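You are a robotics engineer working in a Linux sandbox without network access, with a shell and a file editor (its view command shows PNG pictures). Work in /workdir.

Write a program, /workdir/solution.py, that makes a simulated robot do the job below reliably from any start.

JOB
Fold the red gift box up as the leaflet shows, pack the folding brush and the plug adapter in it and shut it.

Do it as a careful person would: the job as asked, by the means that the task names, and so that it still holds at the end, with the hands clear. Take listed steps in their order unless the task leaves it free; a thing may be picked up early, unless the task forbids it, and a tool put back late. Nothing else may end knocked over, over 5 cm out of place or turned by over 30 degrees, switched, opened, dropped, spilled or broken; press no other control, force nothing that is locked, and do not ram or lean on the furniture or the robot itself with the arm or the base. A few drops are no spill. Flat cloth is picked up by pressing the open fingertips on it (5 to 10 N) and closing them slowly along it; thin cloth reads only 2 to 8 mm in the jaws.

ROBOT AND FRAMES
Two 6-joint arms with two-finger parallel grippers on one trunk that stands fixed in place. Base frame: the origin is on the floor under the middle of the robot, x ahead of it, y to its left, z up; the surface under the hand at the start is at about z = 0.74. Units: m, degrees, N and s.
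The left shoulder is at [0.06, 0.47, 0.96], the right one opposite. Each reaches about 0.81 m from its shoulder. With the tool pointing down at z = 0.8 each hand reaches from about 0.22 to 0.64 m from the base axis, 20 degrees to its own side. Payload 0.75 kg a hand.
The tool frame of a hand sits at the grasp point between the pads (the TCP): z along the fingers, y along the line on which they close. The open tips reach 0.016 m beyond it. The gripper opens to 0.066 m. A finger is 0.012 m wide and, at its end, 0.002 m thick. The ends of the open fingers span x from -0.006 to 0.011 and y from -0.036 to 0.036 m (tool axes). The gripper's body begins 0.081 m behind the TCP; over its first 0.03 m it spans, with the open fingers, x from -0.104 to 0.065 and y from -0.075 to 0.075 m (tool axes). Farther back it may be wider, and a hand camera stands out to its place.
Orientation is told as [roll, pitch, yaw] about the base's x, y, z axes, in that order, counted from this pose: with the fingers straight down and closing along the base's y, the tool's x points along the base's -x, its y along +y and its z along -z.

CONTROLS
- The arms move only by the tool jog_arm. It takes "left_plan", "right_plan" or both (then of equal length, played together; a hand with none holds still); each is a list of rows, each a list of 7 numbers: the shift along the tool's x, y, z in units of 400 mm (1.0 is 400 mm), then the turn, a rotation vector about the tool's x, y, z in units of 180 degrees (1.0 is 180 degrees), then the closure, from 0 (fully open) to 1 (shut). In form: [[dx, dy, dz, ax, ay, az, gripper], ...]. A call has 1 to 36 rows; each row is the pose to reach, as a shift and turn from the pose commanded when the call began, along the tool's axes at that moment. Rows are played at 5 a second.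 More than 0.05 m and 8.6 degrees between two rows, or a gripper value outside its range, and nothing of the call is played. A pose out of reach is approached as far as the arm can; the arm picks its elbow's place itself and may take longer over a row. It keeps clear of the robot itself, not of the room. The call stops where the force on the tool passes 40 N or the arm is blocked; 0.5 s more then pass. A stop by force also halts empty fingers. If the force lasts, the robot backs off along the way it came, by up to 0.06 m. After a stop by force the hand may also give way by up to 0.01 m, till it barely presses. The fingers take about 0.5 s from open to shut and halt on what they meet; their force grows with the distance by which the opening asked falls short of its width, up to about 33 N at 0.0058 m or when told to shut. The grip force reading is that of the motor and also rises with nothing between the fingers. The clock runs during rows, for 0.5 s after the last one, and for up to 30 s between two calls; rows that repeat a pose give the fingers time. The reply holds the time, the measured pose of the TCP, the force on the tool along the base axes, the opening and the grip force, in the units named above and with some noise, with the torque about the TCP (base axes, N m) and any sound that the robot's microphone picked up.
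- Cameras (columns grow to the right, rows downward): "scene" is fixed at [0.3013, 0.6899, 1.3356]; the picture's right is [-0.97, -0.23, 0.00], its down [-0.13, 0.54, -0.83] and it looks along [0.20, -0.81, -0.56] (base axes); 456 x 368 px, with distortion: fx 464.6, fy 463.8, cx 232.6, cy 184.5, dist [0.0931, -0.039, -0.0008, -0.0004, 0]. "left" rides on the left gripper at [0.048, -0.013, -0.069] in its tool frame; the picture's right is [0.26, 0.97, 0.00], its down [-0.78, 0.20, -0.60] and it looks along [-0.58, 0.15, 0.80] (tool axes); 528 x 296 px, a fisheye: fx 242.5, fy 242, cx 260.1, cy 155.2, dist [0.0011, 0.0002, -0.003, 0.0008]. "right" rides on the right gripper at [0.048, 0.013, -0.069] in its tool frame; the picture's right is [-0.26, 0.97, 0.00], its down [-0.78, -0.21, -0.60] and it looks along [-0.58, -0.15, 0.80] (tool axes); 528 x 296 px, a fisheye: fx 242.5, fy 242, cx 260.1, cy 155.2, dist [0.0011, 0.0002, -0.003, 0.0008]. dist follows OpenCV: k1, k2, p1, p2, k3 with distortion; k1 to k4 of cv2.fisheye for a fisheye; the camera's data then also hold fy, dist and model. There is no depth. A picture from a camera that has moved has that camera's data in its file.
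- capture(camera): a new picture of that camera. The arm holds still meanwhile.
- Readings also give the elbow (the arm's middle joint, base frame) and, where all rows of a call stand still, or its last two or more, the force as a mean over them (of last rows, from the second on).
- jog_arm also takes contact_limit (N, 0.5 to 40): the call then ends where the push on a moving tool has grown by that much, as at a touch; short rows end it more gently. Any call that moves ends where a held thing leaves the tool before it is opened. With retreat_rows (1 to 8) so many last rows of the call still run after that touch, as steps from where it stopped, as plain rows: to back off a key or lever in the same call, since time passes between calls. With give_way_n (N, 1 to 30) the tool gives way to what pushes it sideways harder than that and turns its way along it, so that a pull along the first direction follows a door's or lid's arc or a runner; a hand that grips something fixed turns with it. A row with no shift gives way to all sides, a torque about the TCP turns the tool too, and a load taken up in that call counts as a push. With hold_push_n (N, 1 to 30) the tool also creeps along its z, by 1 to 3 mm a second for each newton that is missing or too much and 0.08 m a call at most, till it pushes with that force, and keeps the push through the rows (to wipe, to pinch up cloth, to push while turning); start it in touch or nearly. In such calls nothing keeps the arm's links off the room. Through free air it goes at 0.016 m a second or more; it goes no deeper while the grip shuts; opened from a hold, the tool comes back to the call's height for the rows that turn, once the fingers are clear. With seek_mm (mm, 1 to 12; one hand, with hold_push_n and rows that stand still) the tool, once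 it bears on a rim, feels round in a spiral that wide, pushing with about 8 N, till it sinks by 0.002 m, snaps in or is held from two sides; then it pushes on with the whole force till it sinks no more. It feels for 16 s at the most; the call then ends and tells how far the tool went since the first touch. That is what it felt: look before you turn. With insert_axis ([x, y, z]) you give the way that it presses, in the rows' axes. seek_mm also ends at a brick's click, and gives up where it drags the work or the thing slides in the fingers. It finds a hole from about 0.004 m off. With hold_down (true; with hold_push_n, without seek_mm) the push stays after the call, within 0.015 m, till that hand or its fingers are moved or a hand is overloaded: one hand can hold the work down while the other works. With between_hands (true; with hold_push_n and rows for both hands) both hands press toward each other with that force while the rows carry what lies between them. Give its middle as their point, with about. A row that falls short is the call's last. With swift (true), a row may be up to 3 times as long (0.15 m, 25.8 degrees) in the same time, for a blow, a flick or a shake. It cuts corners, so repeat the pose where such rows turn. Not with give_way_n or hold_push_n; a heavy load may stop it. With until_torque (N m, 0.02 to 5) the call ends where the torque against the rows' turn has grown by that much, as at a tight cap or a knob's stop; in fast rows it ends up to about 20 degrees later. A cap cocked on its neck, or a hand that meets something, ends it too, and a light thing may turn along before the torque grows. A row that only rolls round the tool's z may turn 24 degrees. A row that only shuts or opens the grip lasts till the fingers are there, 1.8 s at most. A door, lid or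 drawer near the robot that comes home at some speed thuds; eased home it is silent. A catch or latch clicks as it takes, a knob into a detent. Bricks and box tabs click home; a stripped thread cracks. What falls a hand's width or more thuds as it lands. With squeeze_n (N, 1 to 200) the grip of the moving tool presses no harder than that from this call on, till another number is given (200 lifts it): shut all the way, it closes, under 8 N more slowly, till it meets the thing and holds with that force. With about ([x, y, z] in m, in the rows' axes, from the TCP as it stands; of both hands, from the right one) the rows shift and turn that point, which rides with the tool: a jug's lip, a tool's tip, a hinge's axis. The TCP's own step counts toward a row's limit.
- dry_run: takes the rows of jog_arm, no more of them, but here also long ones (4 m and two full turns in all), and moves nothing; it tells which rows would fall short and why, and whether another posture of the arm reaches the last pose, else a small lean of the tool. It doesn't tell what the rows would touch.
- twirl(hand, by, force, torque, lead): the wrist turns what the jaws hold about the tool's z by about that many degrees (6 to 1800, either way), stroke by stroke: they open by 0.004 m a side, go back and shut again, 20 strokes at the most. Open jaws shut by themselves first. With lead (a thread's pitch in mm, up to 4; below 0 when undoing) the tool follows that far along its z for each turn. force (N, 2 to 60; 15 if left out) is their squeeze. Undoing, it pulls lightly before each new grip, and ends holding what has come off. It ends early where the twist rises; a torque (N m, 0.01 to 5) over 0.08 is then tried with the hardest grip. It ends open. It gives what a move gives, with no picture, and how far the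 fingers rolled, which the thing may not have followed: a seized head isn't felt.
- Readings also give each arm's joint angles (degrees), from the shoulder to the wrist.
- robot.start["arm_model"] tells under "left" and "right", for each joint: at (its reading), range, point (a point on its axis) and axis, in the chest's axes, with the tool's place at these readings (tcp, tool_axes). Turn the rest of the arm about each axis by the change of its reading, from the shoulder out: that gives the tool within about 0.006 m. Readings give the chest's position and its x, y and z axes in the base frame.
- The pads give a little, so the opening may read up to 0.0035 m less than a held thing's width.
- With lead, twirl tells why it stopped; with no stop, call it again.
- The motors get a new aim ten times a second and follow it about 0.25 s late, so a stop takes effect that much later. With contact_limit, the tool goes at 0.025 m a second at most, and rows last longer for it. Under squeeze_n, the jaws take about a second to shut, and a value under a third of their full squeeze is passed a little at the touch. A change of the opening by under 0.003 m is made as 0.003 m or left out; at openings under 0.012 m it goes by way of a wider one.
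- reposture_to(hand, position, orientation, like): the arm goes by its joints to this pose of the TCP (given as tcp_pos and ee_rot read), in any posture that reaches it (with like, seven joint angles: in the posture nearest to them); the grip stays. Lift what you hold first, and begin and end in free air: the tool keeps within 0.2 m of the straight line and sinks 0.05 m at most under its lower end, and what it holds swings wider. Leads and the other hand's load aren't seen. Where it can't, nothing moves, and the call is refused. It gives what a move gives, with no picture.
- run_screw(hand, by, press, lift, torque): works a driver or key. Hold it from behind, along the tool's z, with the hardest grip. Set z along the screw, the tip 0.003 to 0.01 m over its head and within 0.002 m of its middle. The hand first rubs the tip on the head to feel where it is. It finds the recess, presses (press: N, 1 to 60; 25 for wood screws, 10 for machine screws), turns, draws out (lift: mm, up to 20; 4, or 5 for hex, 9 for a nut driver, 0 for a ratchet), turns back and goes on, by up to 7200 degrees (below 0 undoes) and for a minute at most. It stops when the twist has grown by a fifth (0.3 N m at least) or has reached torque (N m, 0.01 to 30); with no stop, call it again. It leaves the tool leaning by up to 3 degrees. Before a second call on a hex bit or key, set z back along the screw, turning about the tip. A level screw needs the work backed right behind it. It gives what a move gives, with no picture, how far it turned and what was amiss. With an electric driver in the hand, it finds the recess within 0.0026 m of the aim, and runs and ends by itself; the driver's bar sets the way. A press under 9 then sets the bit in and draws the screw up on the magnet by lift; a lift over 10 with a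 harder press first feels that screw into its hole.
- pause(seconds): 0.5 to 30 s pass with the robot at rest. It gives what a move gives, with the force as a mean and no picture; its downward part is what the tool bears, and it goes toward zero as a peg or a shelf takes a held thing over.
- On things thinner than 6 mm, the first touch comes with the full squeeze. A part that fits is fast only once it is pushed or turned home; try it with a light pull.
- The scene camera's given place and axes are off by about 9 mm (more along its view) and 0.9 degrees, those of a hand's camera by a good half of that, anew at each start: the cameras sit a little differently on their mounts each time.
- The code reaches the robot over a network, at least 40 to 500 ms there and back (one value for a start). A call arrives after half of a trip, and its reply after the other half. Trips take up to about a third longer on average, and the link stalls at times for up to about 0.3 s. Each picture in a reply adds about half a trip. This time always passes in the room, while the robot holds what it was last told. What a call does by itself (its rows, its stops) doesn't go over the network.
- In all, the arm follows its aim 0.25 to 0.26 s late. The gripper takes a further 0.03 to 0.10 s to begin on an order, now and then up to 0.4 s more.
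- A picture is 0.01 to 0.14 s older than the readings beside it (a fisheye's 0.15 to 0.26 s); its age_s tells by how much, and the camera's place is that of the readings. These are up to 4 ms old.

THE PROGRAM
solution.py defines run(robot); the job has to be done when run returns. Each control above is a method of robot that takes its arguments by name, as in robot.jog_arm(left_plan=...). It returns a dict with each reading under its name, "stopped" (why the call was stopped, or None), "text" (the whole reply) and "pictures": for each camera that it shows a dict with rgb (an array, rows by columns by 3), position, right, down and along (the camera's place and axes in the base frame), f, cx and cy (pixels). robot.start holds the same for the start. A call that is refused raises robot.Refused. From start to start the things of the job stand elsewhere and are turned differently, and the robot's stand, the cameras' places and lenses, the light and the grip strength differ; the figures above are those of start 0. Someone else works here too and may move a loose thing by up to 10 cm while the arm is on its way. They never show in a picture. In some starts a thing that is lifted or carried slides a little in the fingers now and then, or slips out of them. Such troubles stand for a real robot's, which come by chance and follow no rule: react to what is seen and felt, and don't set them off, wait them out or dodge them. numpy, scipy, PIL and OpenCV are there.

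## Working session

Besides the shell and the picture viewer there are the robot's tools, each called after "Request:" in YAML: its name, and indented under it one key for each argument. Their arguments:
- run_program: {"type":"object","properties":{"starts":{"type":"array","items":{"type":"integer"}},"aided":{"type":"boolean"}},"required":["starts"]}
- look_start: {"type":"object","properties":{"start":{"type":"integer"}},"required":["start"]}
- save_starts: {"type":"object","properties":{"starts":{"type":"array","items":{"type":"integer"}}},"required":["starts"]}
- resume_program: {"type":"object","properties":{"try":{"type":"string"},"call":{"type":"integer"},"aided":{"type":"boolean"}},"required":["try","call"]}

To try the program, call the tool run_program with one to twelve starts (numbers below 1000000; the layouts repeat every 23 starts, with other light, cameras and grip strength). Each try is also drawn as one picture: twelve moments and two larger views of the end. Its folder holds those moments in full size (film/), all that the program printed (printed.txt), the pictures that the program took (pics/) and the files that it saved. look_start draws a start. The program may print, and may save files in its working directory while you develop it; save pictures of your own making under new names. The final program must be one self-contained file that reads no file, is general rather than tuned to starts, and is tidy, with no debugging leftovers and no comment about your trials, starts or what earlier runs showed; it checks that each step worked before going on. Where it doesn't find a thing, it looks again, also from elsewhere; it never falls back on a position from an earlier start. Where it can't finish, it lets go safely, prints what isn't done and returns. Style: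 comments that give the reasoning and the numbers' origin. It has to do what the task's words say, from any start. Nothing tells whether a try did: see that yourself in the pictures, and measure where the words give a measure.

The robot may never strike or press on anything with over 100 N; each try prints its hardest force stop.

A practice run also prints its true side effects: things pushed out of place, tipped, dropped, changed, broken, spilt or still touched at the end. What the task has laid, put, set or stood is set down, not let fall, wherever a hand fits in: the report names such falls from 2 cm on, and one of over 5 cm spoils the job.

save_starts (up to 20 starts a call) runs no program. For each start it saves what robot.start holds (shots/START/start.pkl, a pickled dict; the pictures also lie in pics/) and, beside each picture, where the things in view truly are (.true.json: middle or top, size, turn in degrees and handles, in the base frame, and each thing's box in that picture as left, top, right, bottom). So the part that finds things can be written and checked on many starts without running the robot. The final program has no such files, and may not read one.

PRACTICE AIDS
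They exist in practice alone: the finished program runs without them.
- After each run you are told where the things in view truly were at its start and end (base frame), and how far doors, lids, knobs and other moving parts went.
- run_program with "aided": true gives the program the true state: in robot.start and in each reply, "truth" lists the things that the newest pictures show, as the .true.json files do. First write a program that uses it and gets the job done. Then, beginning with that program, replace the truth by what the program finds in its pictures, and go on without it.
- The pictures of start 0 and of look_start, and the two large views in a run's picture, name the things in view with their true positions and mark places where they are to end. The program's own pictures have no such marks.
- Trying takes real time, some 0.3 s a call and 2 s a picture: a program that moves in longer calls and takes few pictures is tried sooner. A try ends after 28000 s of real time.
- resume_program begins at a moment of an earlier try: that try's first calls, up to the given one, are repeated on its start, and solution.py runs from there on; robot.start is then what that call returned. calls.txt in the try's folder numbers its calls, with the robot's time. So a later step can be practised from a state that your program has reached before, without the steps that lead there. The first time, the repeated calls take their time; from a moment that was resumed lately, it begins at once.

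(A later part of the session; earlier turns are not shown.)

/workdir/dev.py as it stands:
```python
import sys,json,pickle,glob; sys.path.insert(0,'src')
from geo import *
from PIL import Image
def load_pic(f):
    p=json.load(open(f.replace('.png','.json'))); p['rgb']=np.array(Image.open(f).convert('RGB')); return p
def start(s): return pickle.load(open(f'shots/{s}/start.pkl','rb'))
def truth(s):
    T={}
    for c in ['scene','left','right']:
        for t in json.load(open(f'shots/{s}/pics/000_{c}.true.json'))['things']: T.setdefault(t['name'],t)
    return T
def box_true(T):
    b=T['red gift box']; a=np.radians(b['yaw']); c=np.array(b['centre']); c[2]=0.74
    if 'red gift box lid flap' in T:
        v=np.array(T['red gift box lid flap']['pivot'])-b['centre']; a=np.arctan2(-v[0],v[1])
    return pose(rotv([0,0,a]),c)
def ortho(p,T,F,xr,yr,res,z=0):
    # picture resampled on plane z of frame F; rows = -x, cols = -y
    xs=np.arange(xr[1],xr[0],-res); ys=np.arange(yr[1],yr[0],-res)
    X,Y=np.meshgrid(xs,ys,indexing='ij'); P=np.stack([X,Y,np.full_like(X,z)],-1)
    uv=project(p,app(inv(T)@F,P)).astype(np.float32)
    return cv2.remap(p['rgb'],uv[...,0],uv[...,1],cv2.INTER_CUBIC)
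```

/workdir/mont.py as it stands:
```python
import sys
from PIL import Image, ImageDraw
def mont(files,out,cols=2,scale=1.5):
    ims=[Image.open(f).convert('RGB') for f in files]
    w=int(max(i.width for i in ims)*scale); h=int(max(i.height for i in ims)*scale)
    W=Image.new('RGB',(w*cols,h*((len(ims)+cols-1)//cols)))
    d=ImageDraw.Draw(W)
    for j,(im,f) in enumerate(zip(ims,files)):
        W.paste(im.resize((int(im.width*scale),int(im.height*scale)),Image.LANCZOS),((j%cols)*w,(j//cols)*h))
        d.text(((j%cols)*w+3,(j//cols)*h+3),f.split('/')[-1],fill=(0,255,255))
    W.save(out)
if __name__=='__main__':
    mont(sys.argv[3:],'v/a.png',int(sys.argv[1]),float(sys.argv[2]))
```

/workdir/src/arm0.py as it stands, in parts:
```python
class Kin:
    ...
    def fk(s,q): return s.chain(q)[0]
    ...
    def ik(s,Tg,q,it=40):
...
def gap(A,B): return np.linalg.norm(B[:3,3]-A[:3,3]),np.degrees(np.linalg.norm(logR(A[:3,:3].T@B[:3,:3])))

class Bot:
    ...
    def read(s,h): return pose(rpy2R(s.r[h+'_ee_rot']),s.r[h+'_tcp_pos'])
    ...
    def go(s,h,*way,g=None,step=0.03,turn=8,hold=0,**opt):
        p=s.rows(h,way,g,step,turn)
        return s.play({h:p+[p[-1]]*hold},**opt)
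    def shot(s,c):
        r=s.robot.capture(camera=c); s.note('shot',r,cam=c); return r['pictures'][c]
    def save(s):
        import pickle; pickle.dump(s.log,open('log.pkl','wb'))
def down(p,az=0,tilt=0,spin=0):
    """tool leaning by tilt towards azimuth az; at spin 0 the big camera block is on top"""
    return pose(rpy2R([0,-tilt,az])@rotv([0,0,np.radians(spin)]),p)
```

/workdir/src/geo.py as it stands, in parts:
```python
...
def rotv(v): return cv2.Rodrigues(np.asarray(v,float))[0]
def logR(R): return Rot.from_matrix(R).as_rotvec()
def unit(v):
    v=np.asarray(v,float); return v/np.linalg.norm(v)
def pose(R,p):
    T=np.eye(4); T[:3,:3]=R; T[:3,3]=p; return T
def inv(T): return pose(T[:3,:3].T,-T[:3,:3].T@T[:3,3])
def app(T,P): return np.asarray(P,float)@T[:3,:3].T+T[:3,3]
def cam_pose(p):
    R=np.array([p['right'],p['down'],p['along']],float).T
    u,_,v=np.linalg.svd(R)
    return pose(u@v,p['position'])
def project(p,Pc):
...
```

Request:
run_program:
  starts: [8]
  aided: true

```text
start 8: the program ran to its end; ended at 50 s after 32 calls; force stops 0; side effects: none; picture: runs/004_start8/film.png
truly, at the start (base frame, m): red gift box middle [0.355, -0.144, 0.741], turned 2.0 degrees; folding brush middle [0.575, -0.019, 0.75], turned 47.0 degrees; red gift box inside top [0.355, -0.142, 0.743], turned 2.0 degrees; plug adapter middle [0.59, -0.214, 0.751], turned -128.0 degrees; red gift box lid middle [0.348, 0.041, 0.741], turned to -0.0 degrees (shut 90.0, open 0.0); red gift box back wall middle [0.352, -0.049, 0.741], turned to -0.0 degrees (shut 90.0, open 0.0); red gift box lid flap middle [0.344, 0.126, 0.741], turned to -0.0 degrees (shut 90.0, open 0.0); red gift box right lid wing middle [0.456, 0.049, 0.741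], turned to 0.0 degrees (shut 90.0, open 0.0); red gift box left lid wing middle [0.24, 0.04, 0.741], turned to 0.0 degrees (shut 90.0, open 0.0); red gift box right back ear middle [0.472, -0.047, 0.741], turned to 0.0 degrees (shut 90.0, open 0.0); red gift box left back ear middle [0.232, -0.056, 0.741], turned to 0.0 degrees (shut 90.0, open 0.0); short finger middle [0.465, 0.195, 0.76], turned -90.0 degrees; red gift box inner wall middle [0.362, -0.302, 0.741], turned to -0.0 degrees (shut 90.0, open 0.0); red gift box wall top middle [0.361, -0.271, 0.741], turned to -0.0 degrees (shut 90.0, open 0.0); red gift box front wall middle [0.359, -0.239, 0.741], turned to -0.0 degrees (shut 90.0, open 0.0); red gift box right side middle [0.475, -0.139, 0.741], turned to -0.0 degrees (shut 90.0, open 0.0)
truly, at the end (base frame, m): red gift box middle [0.355, -0.144, 0.741], turned 2.0 degrees; folding brush middle [0.575, -0.019, 0.75], turned 47.0 degrees; red gift box inside top [0.355, -0.142, 0.743], turned 2.0 degrees; plug adapter middle [0.59, -0.214, 0.751], turned -128.0 degrees; red gift box back wall middle [0.352, -0.049, 0.741], turned to -0.0 degrees (shut 90.0, open 0.0); red gift box left side middle [0.235, -0.149, 0.741], turned to -0.0 degrees (shut 90.0, open 0.0); red gift box left back ear middle [0.232, -0.056, 0.741], turned to 0.0 degrees (shut 90.0, open 0.0); red gift box front wall middle [0.359, -0.239, 0.741], turned to -0.0 degrees (shut 90.0, open 0.0); red gift box right side middle [0.475, -0.139, 0.741], turned to -0.0 degrees (shut 90.0, open 0.0); red gift box right back ear middle [0.472, -0.047, 0.741], turned to 0.0 degrees (shut 90.0, open 0.0); red gift box lid middle [0.348, 0.041, 0.741], turned to -0.0 degrees (shut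 90.0, open 0.0); red gift box wall top middle [0.361, -0.271, 0.741], turned to -0.0 degrees (shut 90.0, open 0.0); red gift box left front ear middle [0.239, -0.241, 0.741], turned to -0.0 degrees (shut 90.0, open 0.0); red gift box left lid wing middle [0.24, 0.04, 0.741], turned to 0.0 degrees (shut 90.0, open 0.0); red gift box right front ear middle [0.479, -0.232, 0.741], turned to -0.0 degrees (shut 90.0, open 0.0); red gift box right lid wing middle [0.456, 0.049, 0.741], turned to 0.0 degrees (shut 90.0, open 0.0)
truly, parts that move: red gift box lid turns from 90 (shut) to 0 (open) degrees: -0 at the start, -0 to -0 on the way, -0 at the end; red gift box back wall turns from 90 (shut) to 0 (open) degrees: -0 at the start, -0 to -0 on the way, -0 at the end; red gift box lid flap turns from 90 (shut) to 0 (open) degrees: -0 at the start, -0 to -0 on the way, -0 at the end; red gift box right lid wing turns from 90 (shut) to 0 (open) degrees: 0 at the start, 0 to 0 on the way, 0 at the end; red gift box left lid wing turns from 90 (shut) to 0 (open) degrees: 0 at the start, 0 to 0 on the way, 0 at the end; red gift box right back ear turns from 90 (shut) to 0 (open) degrees: 0 at the start, 0 to 0 on the way, 0 at the end; red gift box left back ear turns from 90 (shut) to 0 (open) degrees: 0 at the start, 0 to 0 on the way, 0 at the end; red gift box inner wall turns from 90 (shut) to 0 (open) degrees: -0 at the start, -0 to -0 on the way, -0 at the end
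  STOP None ['right hand out of reach, approached as far as the arm can: row 3 (row 3: joint 2 at its end (1 is at the shoulder); short by 0.011 m and 0.0 degrees)']
```

```bash
cd /workdir; ls runs/004_start8 runs/004_start8/pics; python3 - <<'E'
from PIL import Image
import glob
f=sorted(glob.glob('runs/004_start8/pics/*_right.png'))[1:5]
W=Image.new('RGB',(1848,1036))
for j,x in enumerate(f): W.paste(Image.open(x).rotate(180).resize((924,518),Image.LANCZOS),((j%2)*924,(j//2)*518))
W.save('v/a.png')
E
```

```text
runs/004_start8:
calls.txt
film
film.png
log.pkl
pics
printed.txt
solution.py

runs/004_start8/pics:
000_left.json
000_left.png
000_right.json
000_right.png
000_scene.json
000_scene.png
005_right.json
005_right.png
007_right.json
007_right.png
010_right.json
010_right.png
012_right.json
012_right.png
016_right.json
016_right.png
018_right.json
018_right.png
021_right.json
021_right.png
023_right.json
023_right.png
026_right.json
026_right.png
028_right.json
028_right.png
031_right.json
031_right.png
033_right.json
033_right.png
036_right.json
036_right.png
038_right.json
038_right.png
039_scene.json
039_scene.png
```

View /workdir/v/a.png

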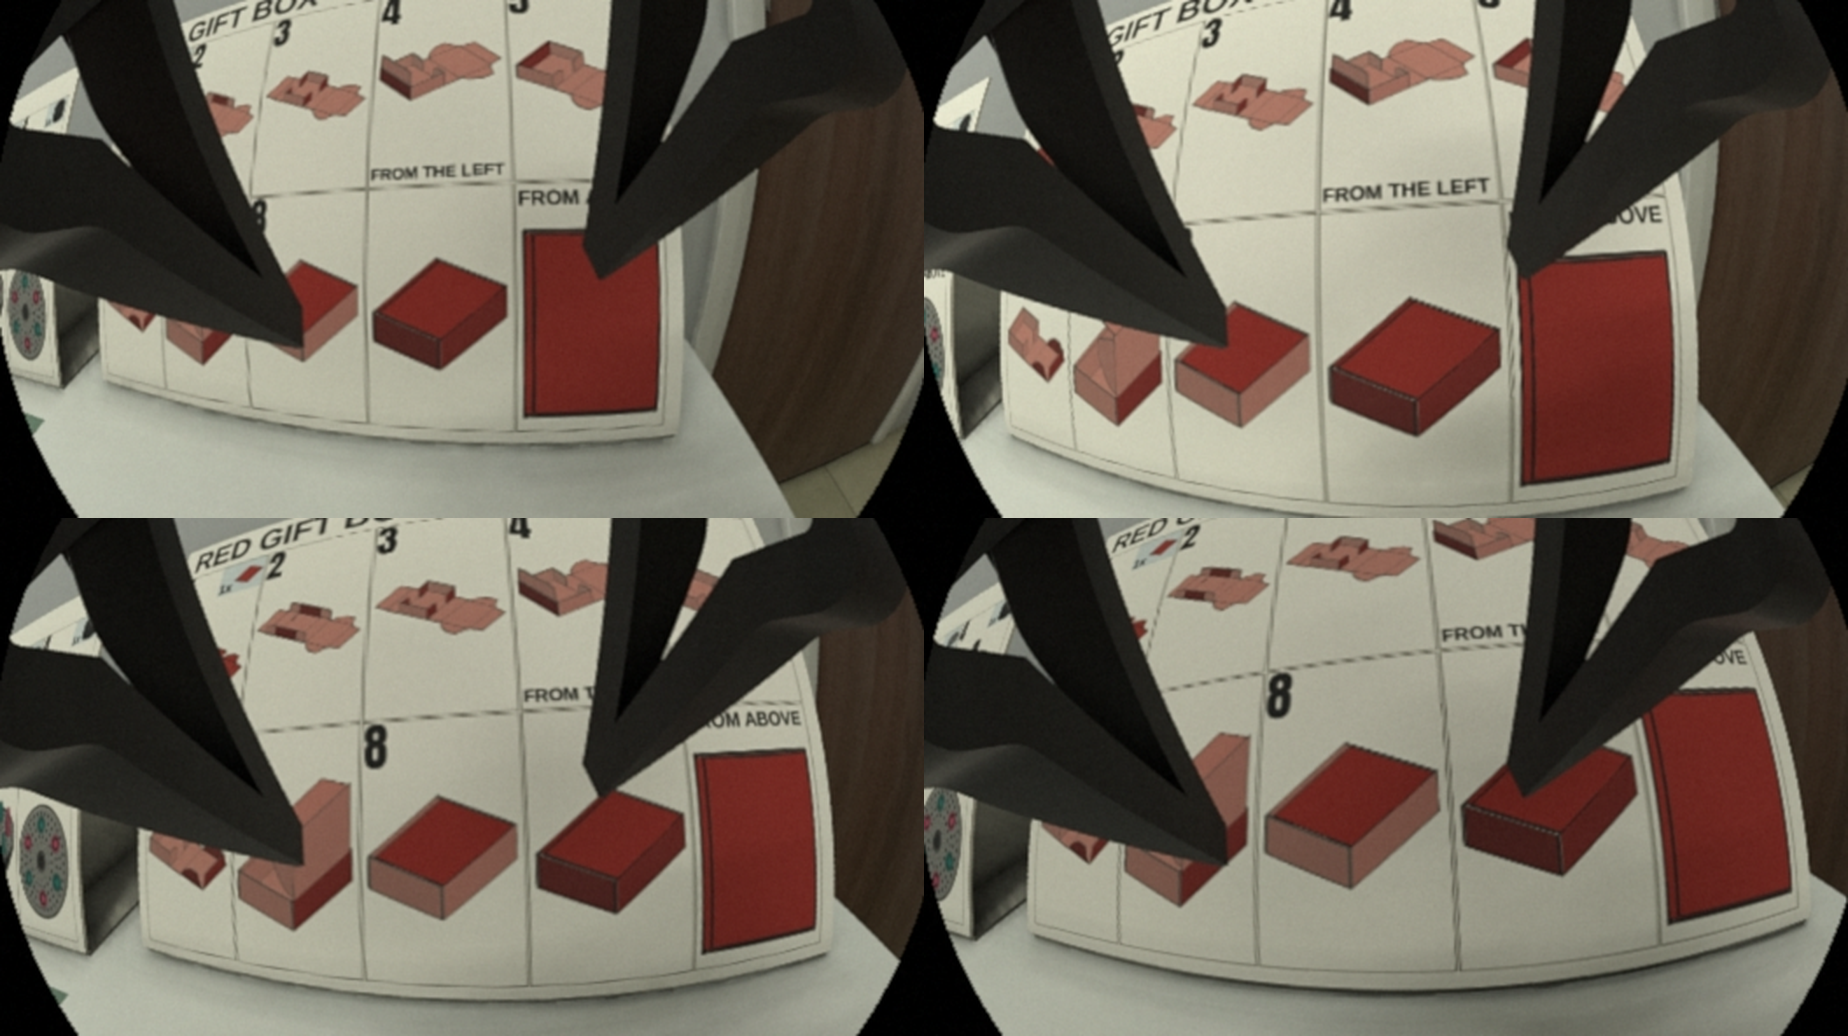

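```bash
cd /workdir; python3 mont.py 3 1.15 runs/004_start8/pics/0{16,18,21,23,26,28,31,33,36,38}_right.png runs/004_start8/pics/039_scene.png
```

```text
(no output)
```

View /workdir/v/a.png

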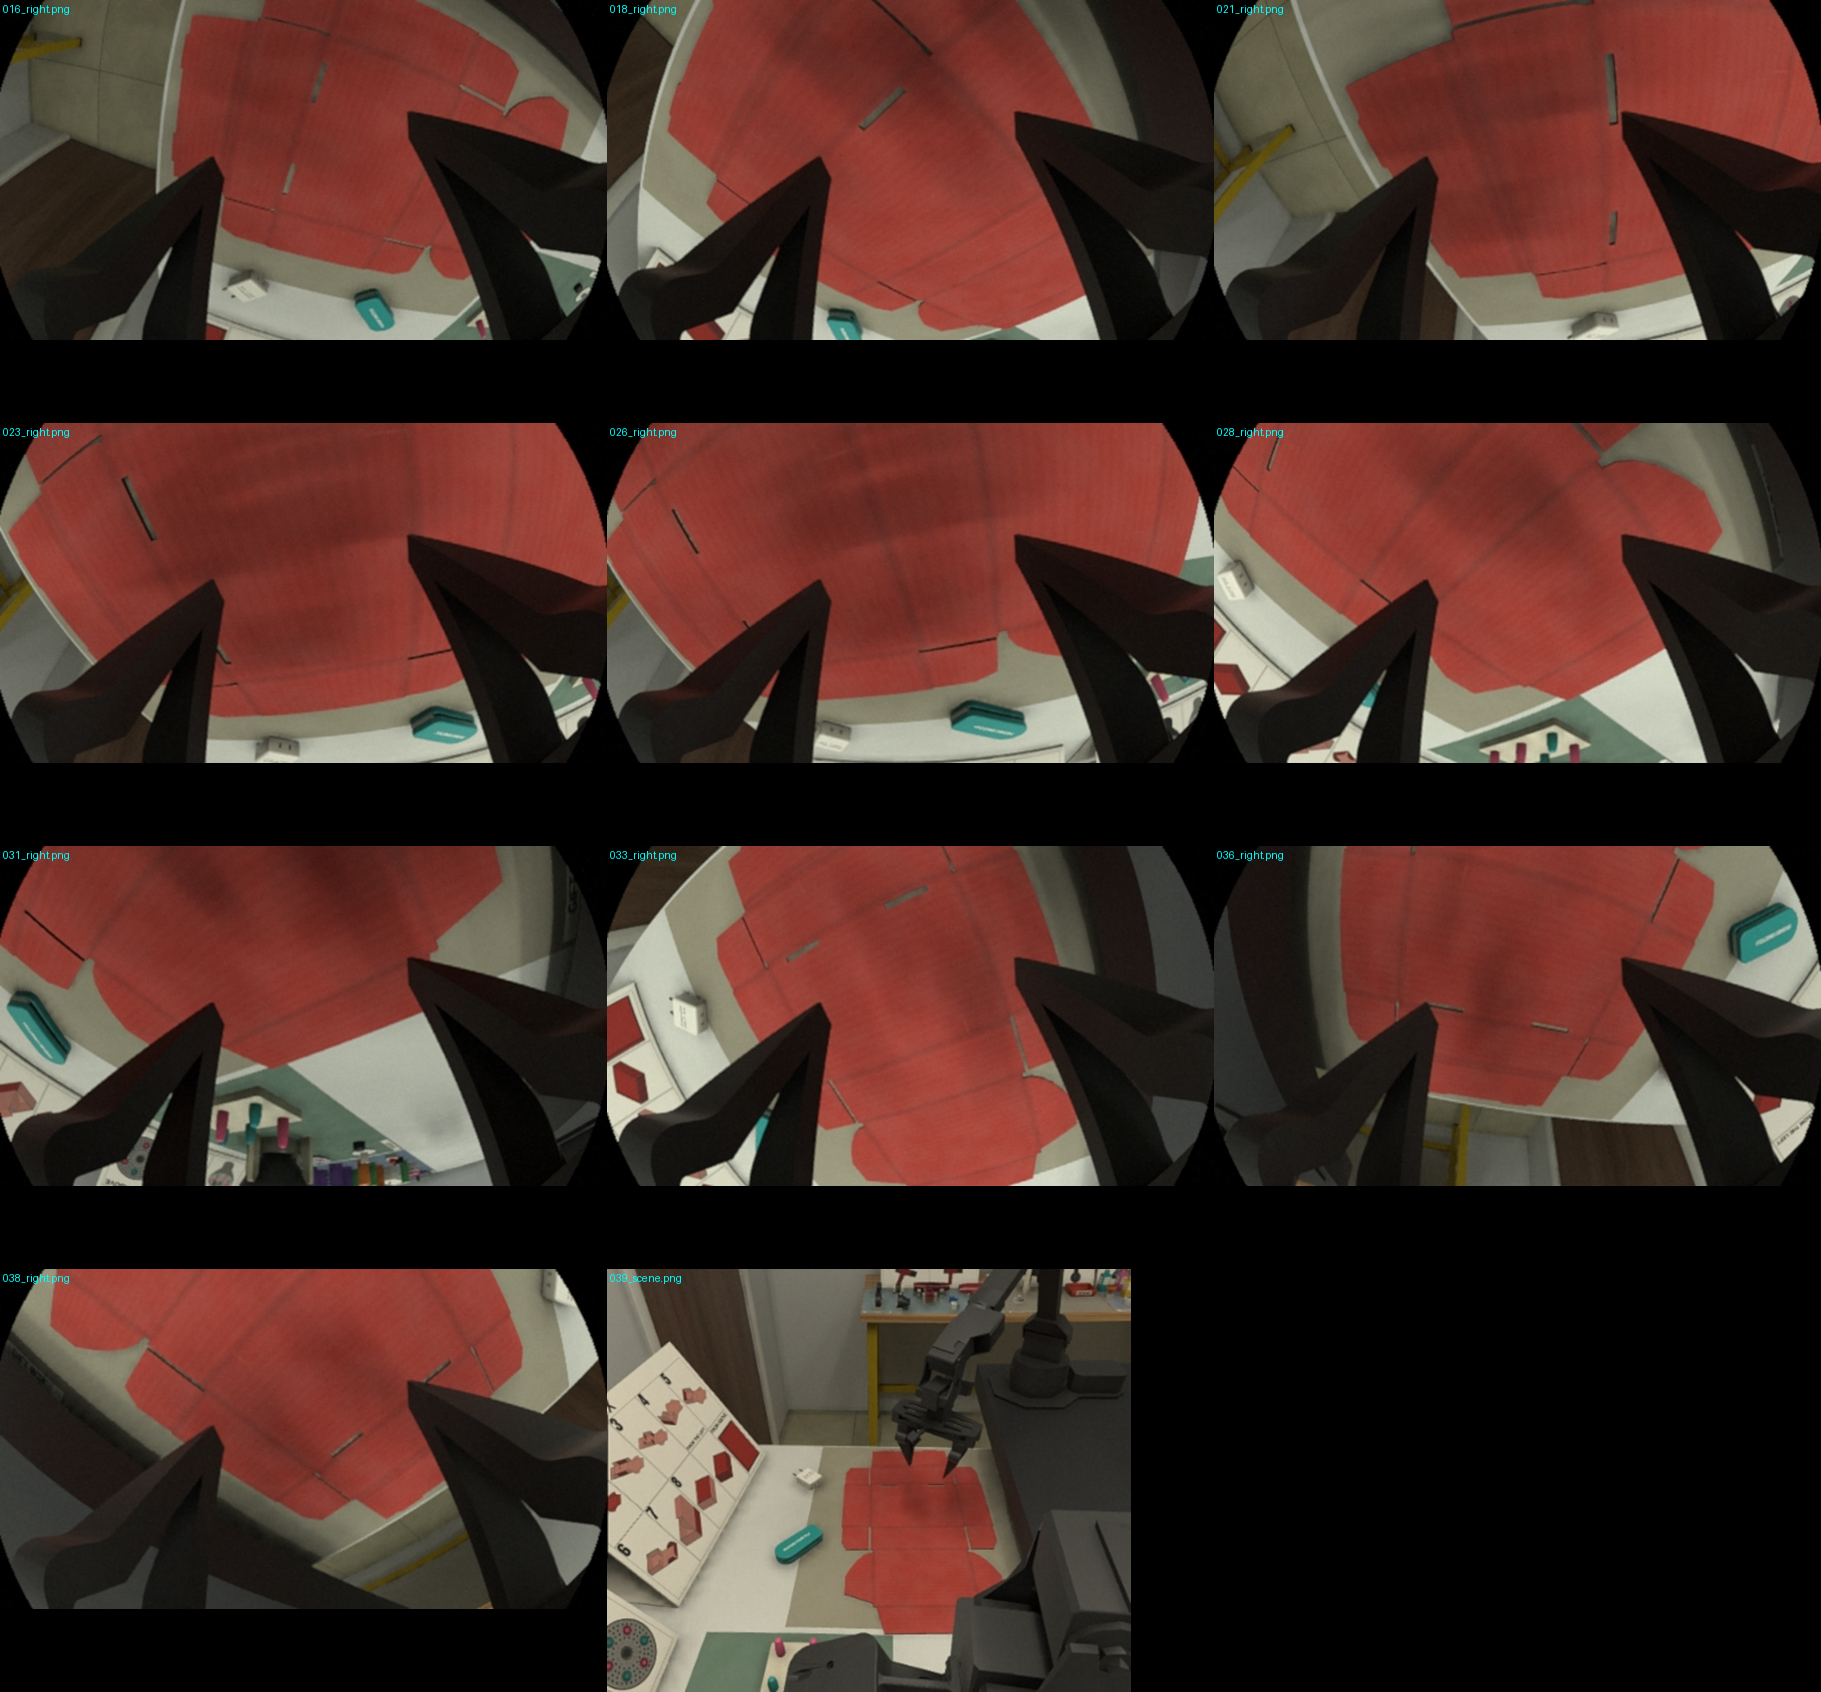

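```bash
cd /workdir; cat > rect1.py <<'E'
from dev import *
import matplotlib
E
python3 -c "import matplotlib; print(matplotlib.__version__)"; python3 -c "import mujoco" ; python3 -c "import numba"; pip list 2>/dev/null | head -50; which gcc g++ cc
python3 - <<'E'
from dev import *
F=box_true(truth(8))
p=load_pic('runs/004_start8/pics/039_scene.png')
a=ortho(p,cam_pose(p),F,(-0.17,0.17),(-0.21,0.32),0.0006,0.002)
p=load_pic('runs/004_start8/pics/033_right.png')
b=ortho(p,cam_pose(p),F,(-0.17,0.17),(-0.21,0.32),0.0006,0.002)
p=load_pic('runs/004_start8/pics/016_right.png')
c=ortho(p,cam_pose(p),F,(-0.17,0.17),(-0.21,0.32),0.0006,0.002)
p=load_pic('runs/004_start8/pics/038_right.png')
d=ortho(p,cam_pose(p),F,(-0.17,0.17),(-0.21,0.32),0.0006,0.002)
for im in (a,b,c,d):
    for x in (-91.5,91.5): cv2.line(im,(0,int((170-x)/.6)),(2000,int((170-x)/.6)),(0,255,255),1)
    for y in (-130.5,-66.5,66.5,123.8,246.6): cv2.line(im,(int((320-y)/.6),0),(int((320-y)/.6),900),(0,255,255),1)
Image.fromarray(np.vstack([np.hstack([a,b]),np.hstack([c,d])])).save('v/a.png')
E
```

```text
Traceback (most recent call last):
  File "<string>", line 1, in <module>
    import matplotlib; print(matplotlib.__version__)
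    ^^^^^^^^^^^^^^^^^
ModuleNotFoundError: No module named 'matplotlib'
Traceback (most recent call last):
  File "<string>", line 1, in <module>
    import numba
ModuleNotFoundError: No module named 'numba'
which: no gcc in (/usr/local/sbin:/usr/local/bin:/usr/sbin:/usr/bin:/sbin:/bin)
which: no g++ in (/usr/local/sbin:/usr/local/bin:/usr/sbin:/usr/bin:/sbin:/bin)
which: no cc in (/usr/local/sbin:/usr/local/bin:/usr/sbin:/usr/bin:/sbin:/bin)
```

View /workdir/v/a.png

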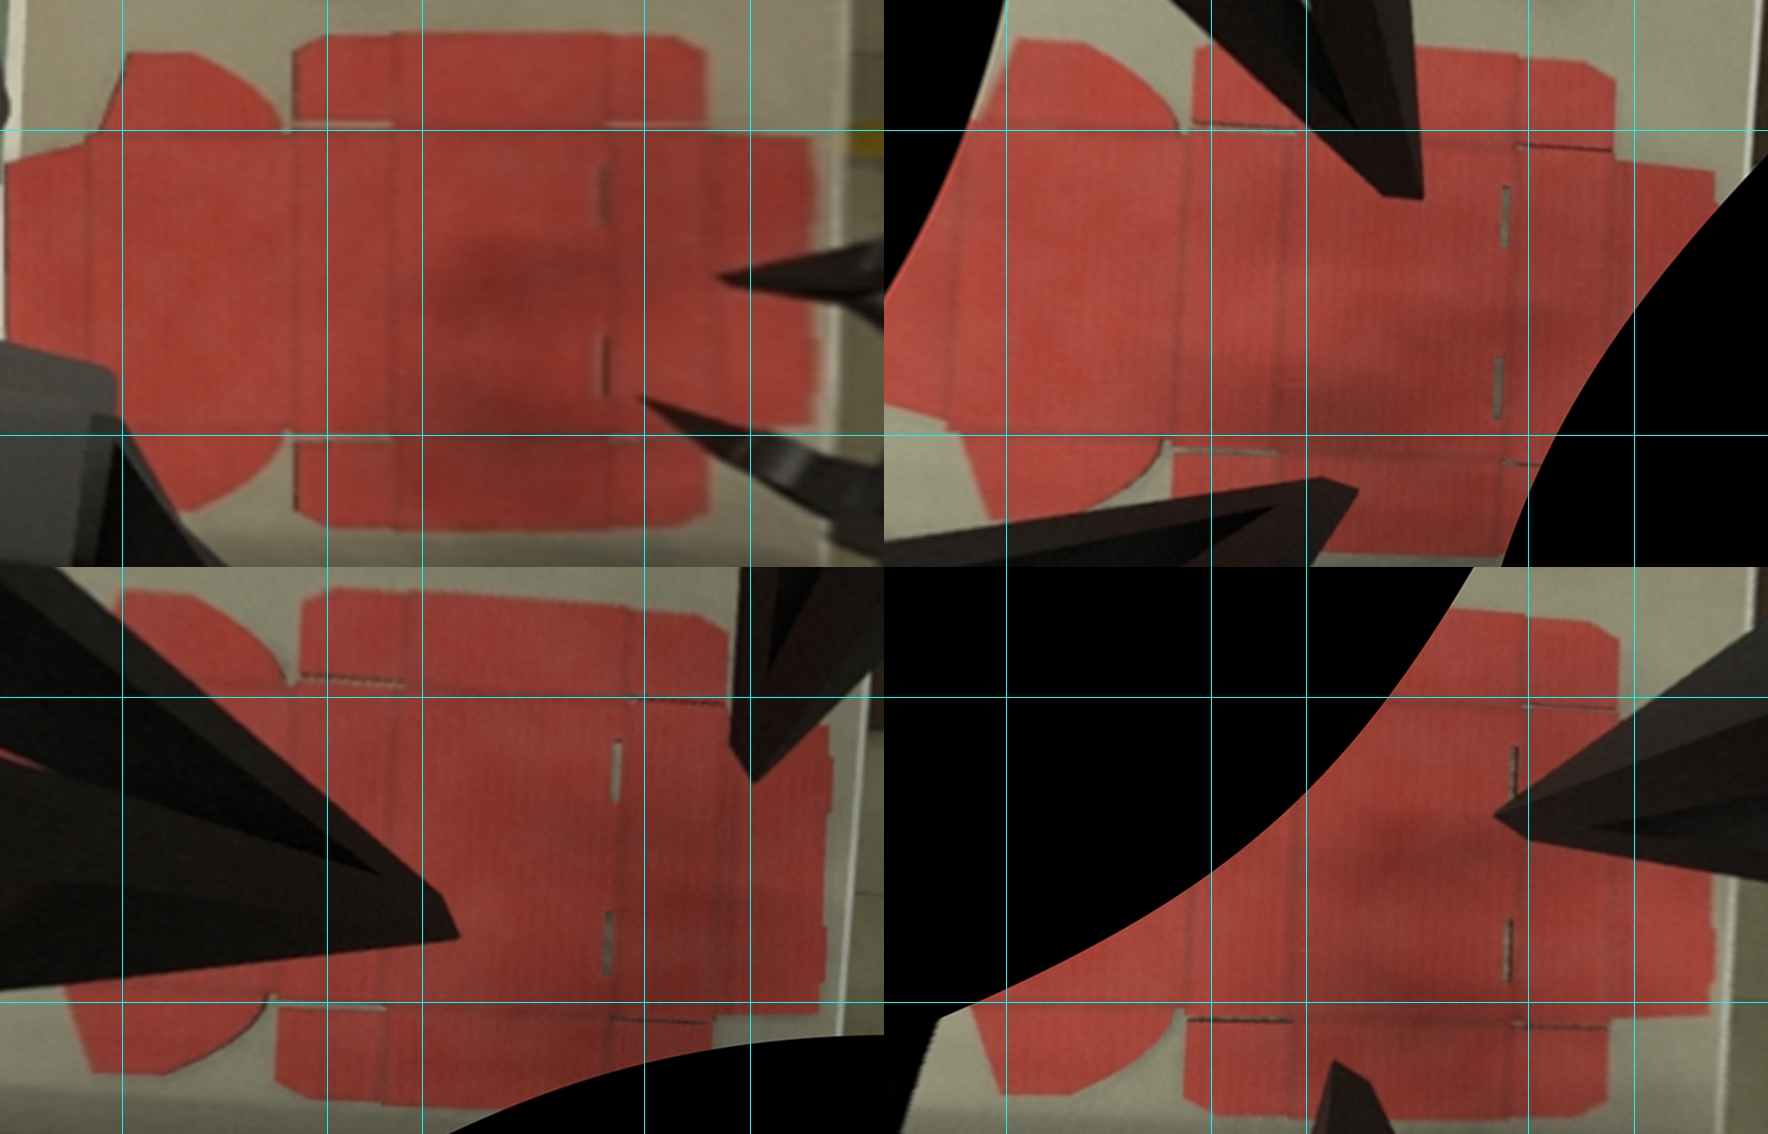

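```bash
cd /workdir; python3 -c "import mujoco; print(mujoco.__version__)"; cat > fit0.py <<'E'
from dev import *
from scipy.optimize import least_squares
from scipy.ndimage import map_coordinates
half=[(0,-187),(34,-187),(35,-190),(68,-190),(69,-187),(87.5,-187),(88,-124),(91,-123.5),(91,-64),(94.5,-64),(94.5,-122),(137,-122),(146,-104),(146,-63),(149,-63),(149,63),(146,63),(146,104),(137,122),(94.5,122),(94.5,64),(90,64),(90,124),(88,124),(88,128),(102,133),(114,143),(127,161),(137,184),(137,223),(88,240),(88,246),(82,247),(70,295),(0,295)]
def segs(half):
    P=np.array(half,float); S=[]
    for sg in (1,-1):
        Q=P*[sg,1]
        for a,b in zip(Q[:-1],Q[1:]):
            d=b-a; n=unit([d[1],-d[0]])*sg; S.append((a,b,n))
        sl=np.array([(34,-62.5),(34,-57),(70,-57),(70,-62.5),(34,-62.5)])*[sg,1]
        for a,b in zip(sl[:-1],sl[1:]):
            d=b-a; n=unit([d[1],-d[0]])*sg; S.append((a,b,n))
    return S
def samples(S,sp=4):
    P=[];N=[]
    for a,b,n in S:
        L=np.linalg.norm(b-a)
        if L<6: continue
        for t in (np.arange(int(L/sp))+.5)/int(L/sp): P.append(a+t*(b-a)); N.append(n)
    P=np.array(P);N=np.array(N)
    return np.c_[P/1000,np.full(len(P),0.0025)],np.c_[N,np.zeros(len(P))]
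def redness(rgb):
    f=rgb.astype(np.float32); return (f[...,0]-np.maximum(f[...,1],f[...,2]))/(f[...,0]+25)
def fit(p,C,P,N,ranges=(40,25,12,6,3,3)):
    red=cv2.GaussianBlur(redness(p['rgb']),(0,0),0.7); lum=p['rgb'].mean(2); H,W=red.shape
    for rg in ranges:
        uv=project(p,app(C,P)); n=project(p,app(C,P+N*1e-3))-uv
        t=project(p,app(C,P+np.cross(N,[0,0,1])*1e-3))-uv; nn=np.c_[t[:,1],-t[:,0]]; nn/=np.linalg.norm(nn,axis=1)[:,None]; n=nn*np.sign((nn*n).sum(1))[:,None]
        k=np.arange(-rg-2,rg+2.1,.5); Q=uv[:,None]+n[:,None]*k[None,:,None]
        v=map_coordinates(red,[Q[...,1],Q[...,0]],order=1,cval=np.nan); l=map_coordinates(lum,[Q[...,1],Q[...,0]],order=1)
        g=np.nan_to_num(v[:,:-4]-v[:,4:])*(l[:,4:]>60)
        j=np.argmax(g*(1-0.3*np.abs(k[2:-2])/rg),1); ok=g[np.arange(len(j)),j]>0.15
        jj=np.clip(j,1,g.shape[1]-2); i=np.arange(len(j)); a,b,c=g[i,jj-1],g[i,jj],g[i,jj+1]
        off=k[2:-2][j]+np.clip(0.25*(a-c)/(a-2*b+c-1e-9),-.5,.5)
        tg=uv+n*off[:,None]
        def f(x): return ((project(p,app(C@pose(rotv(x[:3]),x[3:]),P[ok]))-tg[ok])*n[ok]).sum(1)
        r=least_squares(f,np.zeros(6),loss='cauchy',f_scale=max(rg/4,.5)); C=C@pose(rotv(r.x[:3]),r.x[3:])
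    return C,ok.sum(),np.median(np.abs(r.fun))
if __name__=='__main__':
    F=box_true(truth(8)); P,N=samples(segs(half)); acc=0;wt=0
    for n in (16,18,21,23,26,28,31,33,36,38):
        p=load_pic(f'runs/004_start8/pics/{n:03d}_right.png'); C0=inv(cam_pose(p))@F
        C,k,e=fit(p,C0,P,N); D=inv(C0@inv(F))@np.eye(4); D1=F@inv(C)
        print(n,k,round(e,2),np.round((D1[:3,3]-D[:3,3])*1000,1),np.round(np.degrees(logR(D1[:3,:3]@D[:3,:3].T)),2))
        res=0.0003;xr=(-.16,.16);yr=(-.2,.31)
        im=ortho(p,inv(C),np.eye(4),xr,yr,res,0.0025).astype(np.float32)
        X,Y=np.meshgrid(np.arange(xr[1],xr[0],-res),np.arange(yr[1],yr[0],-res),indexing='ij'); c=inv(C)[:3,3]
        d2=(X-c[0])**2+(Y-c[1])**2+c[2]**2
        w=cv2.erode((cv2.GaussianBlur(im.max(2),(0,0),8)>60).astype(np.uint8),np.ones((25,25)))*(c[2]/d2**1.5)**3
        if e<0.6: acc=acc+im*w[...,None]; wt=wt+w
    acc=acc+acc[::-1]; wt=wt+wt[::-1]
    im=np.clip(acc/(wt[...,None]+1e-9)*1.4,0,255).astype(np.uint8)
    for x in (-91.5,): cv2.line(im,(0,int((160-x)/.3)),(2000,int((160-x)/.3)),(0,255,255),1)
    for y in (-130.5,-123.5,-66.5,66.5,123.8,246.6): cv2.line(im,(int((310-y)/.3),533),(int((310-y)/.3),1100),(0,255,255),1)
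    for a,b,n in segs(half):
        if a[0]+b[0]<0: cv2.line(im,(int((310-a[1])/.3),int((160-a[0])/.3)),(int((310-b[1])/.3),int((160-b[0])/.3)),(0,255,0),1)
    Image.fromarray(im).save('v/a.png')
E
python3 fit0.py
```

```text
3.10.0
16 313 0.4 [ 5.7 -7.2 -6.8] [-2.17 -0.53  2.36]
18 222 0.23 [ 8.8 -7.2 -5.9] [-1.93 -0.42  2.88]
21 140 0.29 [ 1.9 -8.  -5.4] [-1.99  0.11  2.67]
23 136 0.22 [  3.8  -7.1 -10.3] [-2.43 -0.88  2.19]
26 148 0.19 [  3.6  -8.4 -11.4] [-2.17 -1.25  2.24]
28 184 0.23 [ 7.3 -8.3 -9.9] [-1.66 -1.59  2.66]
31 118 0.28 [ 8.9 -4.3 -9.4] [-2.18 -1.54  2.24]
33 257 0.44 [10.4 -5.4 -6.2] [-1.84 -0.6   2.38]
36 199 0.39 [ -1.9  -4.1 -12. ] [-2.6  -1.03  2.48]
38 217 0.41 [ -3.2   2.8 -11.3] [-2.75 -1.07  2.83]
```

View /workdir/v/a.png

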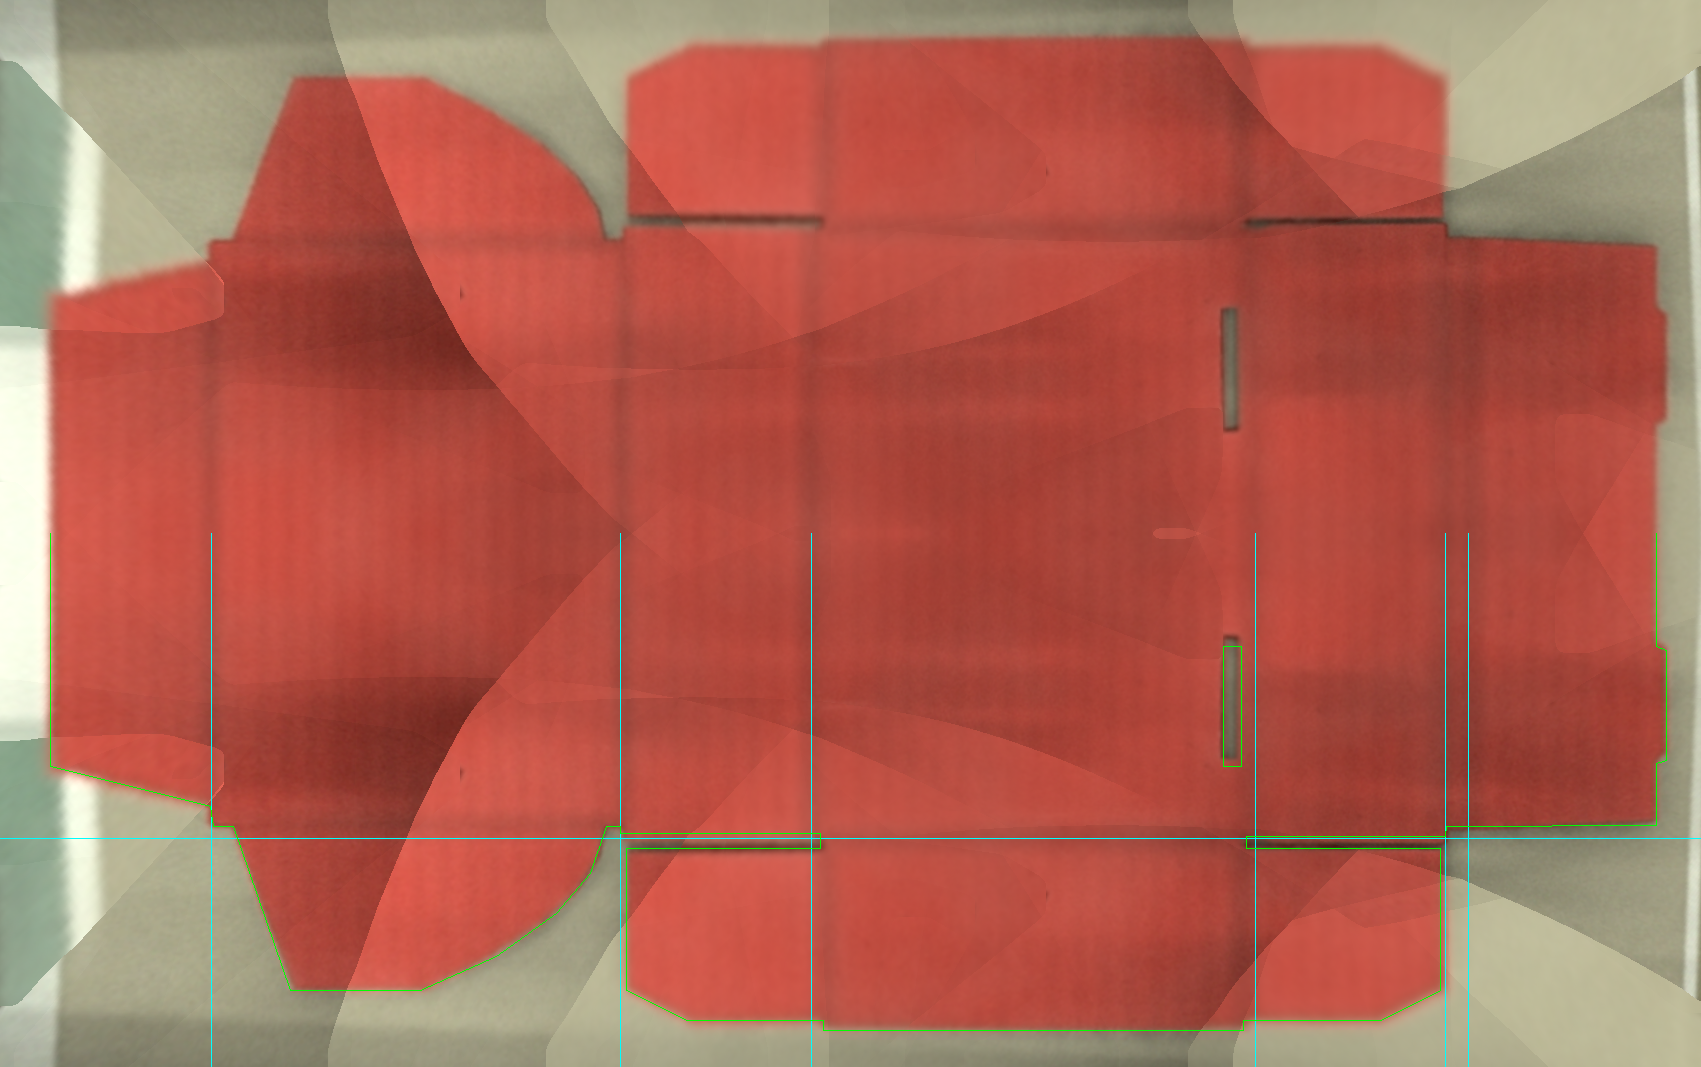

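```bash
cd /workdir; cat >> src/arm0.py <<'E'
HANDPTS=np.array([[x,y,z] for x,y,z in [(0,.036,.016),(0,-.036,.016)]+[(x,y,-.081) for x in(-.035,.035) for y in(-.075,.075)]+[(-.104,.03,-.11),(-.104,-.03,-.11),(-.125,.03,-.15),(-.125,-.03,-.15),(.08,.02,-.1),(.08,-.02,-.1),(.04,.03,-.2),(-.04,.03,-.2),(.04,-.03,-.2),(-.04,-.03,-.2)]])
def clearance(T):
    P=app(T,HANDPTS); return min((P[:,2]-0.74).min(),np.maximum(P[:,0]-0.17,P[:,2]-0.84).min())
def seed(b,h,T):
    k=b.kin[h]; best=None
    for q5 in (0,2,-2):
        d=T[:3,3]-k.pt[1]; q=np.array([np.arctan2(d[1],d[0])*np.sign(k.ax[0][2]),0.6,1.2,0,1.2,q5])
        q,e=k.ik(T,q)
        if e<1e-3 and abs(q[3])<2.2 and q[2]>0.2: return q
def travel(b,h,T,g=None,hold=0,q1=None):
    k=b.kin[h]; q0,_=k.ik(b.cmd[h],b.q(h)); q1=seed(b,h,T) if q1 is None else q1
    if q1 is None: raise RuntimeError('no ik %s'%T[:3,3])
    n=int(np.abs(q1-q0).max()/0.02)+2; way=[];last=b.cmd[h]; Ts=[k.fk(q0+(q1-q0)*t) for t in np.linspace(0,1,n)]
    for i in range(1,n):
        d,a=gap(last,Ts[i])
        if d>0.035 or a>8: last=Ts[i-1]; way.append(last)
    return b.go(h,*way,T,g=g,step=0.045,turn=8.5,hold=hold)
def true_box(b):
    T={t['name']:t for t in b.r['truth']}; t=T['red gift box']; a=np.radians(t['yaw']); c=np.array(t['centre']); c[2]=0.74
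    return pose(rotv([0,0,a]),c)
E
cat > exp1.py <<'E'
def run(robot):
    b=Bot(robot); F=true_box(b); rng=np.random.default_rng(int(F[0,3]*1000))
    cam={h:inv(b.read(h))@cam_pose(b.r['pictures'][h]) for h in b.kin}
    try:
        home={'left':down([0.35,0.5,1.0]),'right':down([0.35,-0.5,1.0])}
        for h in home: travel(b,h,home[h])
        for h in home:
            L=[]
            while len(L)<24:
                p=app(F,[rng.uniform(-.15,.18),rng.uniform(-.2,.25),rng.uniform(.06,.2)])
                d=p-b.kin[h].pt[1]; az=np.degrees(np.arctan2(d[1],d[0]))
                T=down(p,az+rng.uniform(-100,100),rng.uniform(-10,50),rng.uniform(-180,180))
                q=seed(b,h,T)
                if q is None or clearance(T)<0.04 or p[0]>0.5 or q[2]<0.35 or p[1]>0.12: continue
                c=app(inv(T@cam[h])@F,[[0,0.03,0]])[0]
                if unit(c)[2]<0.93 or c[1]>0.15*c[2]: continue
                L.append((T,q))
            q=b.q(h)
            while L:
                i=int(np.argmin([np.abs(x[1]-q).sum() for x in L])); T,q1=L.pop(i)
                if min(clearance(b.kin[h].fk(q+(q1-q)*t)) for t in np.linspace(0,1,15))<0.03: continue
                q=q1; travel(b,h,T,hold=3,q1=q); b.shot(h)
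            b.go(h,pose(b.cmd[h][:3,:3],b.cmd[h][:3,3]+[0,0,.05])); travel(b,h,home[h])
    finally: b.save()
E
cat src/geo.py src/arm0.py exp1.py > solution.py
```

```text
(no output)
```

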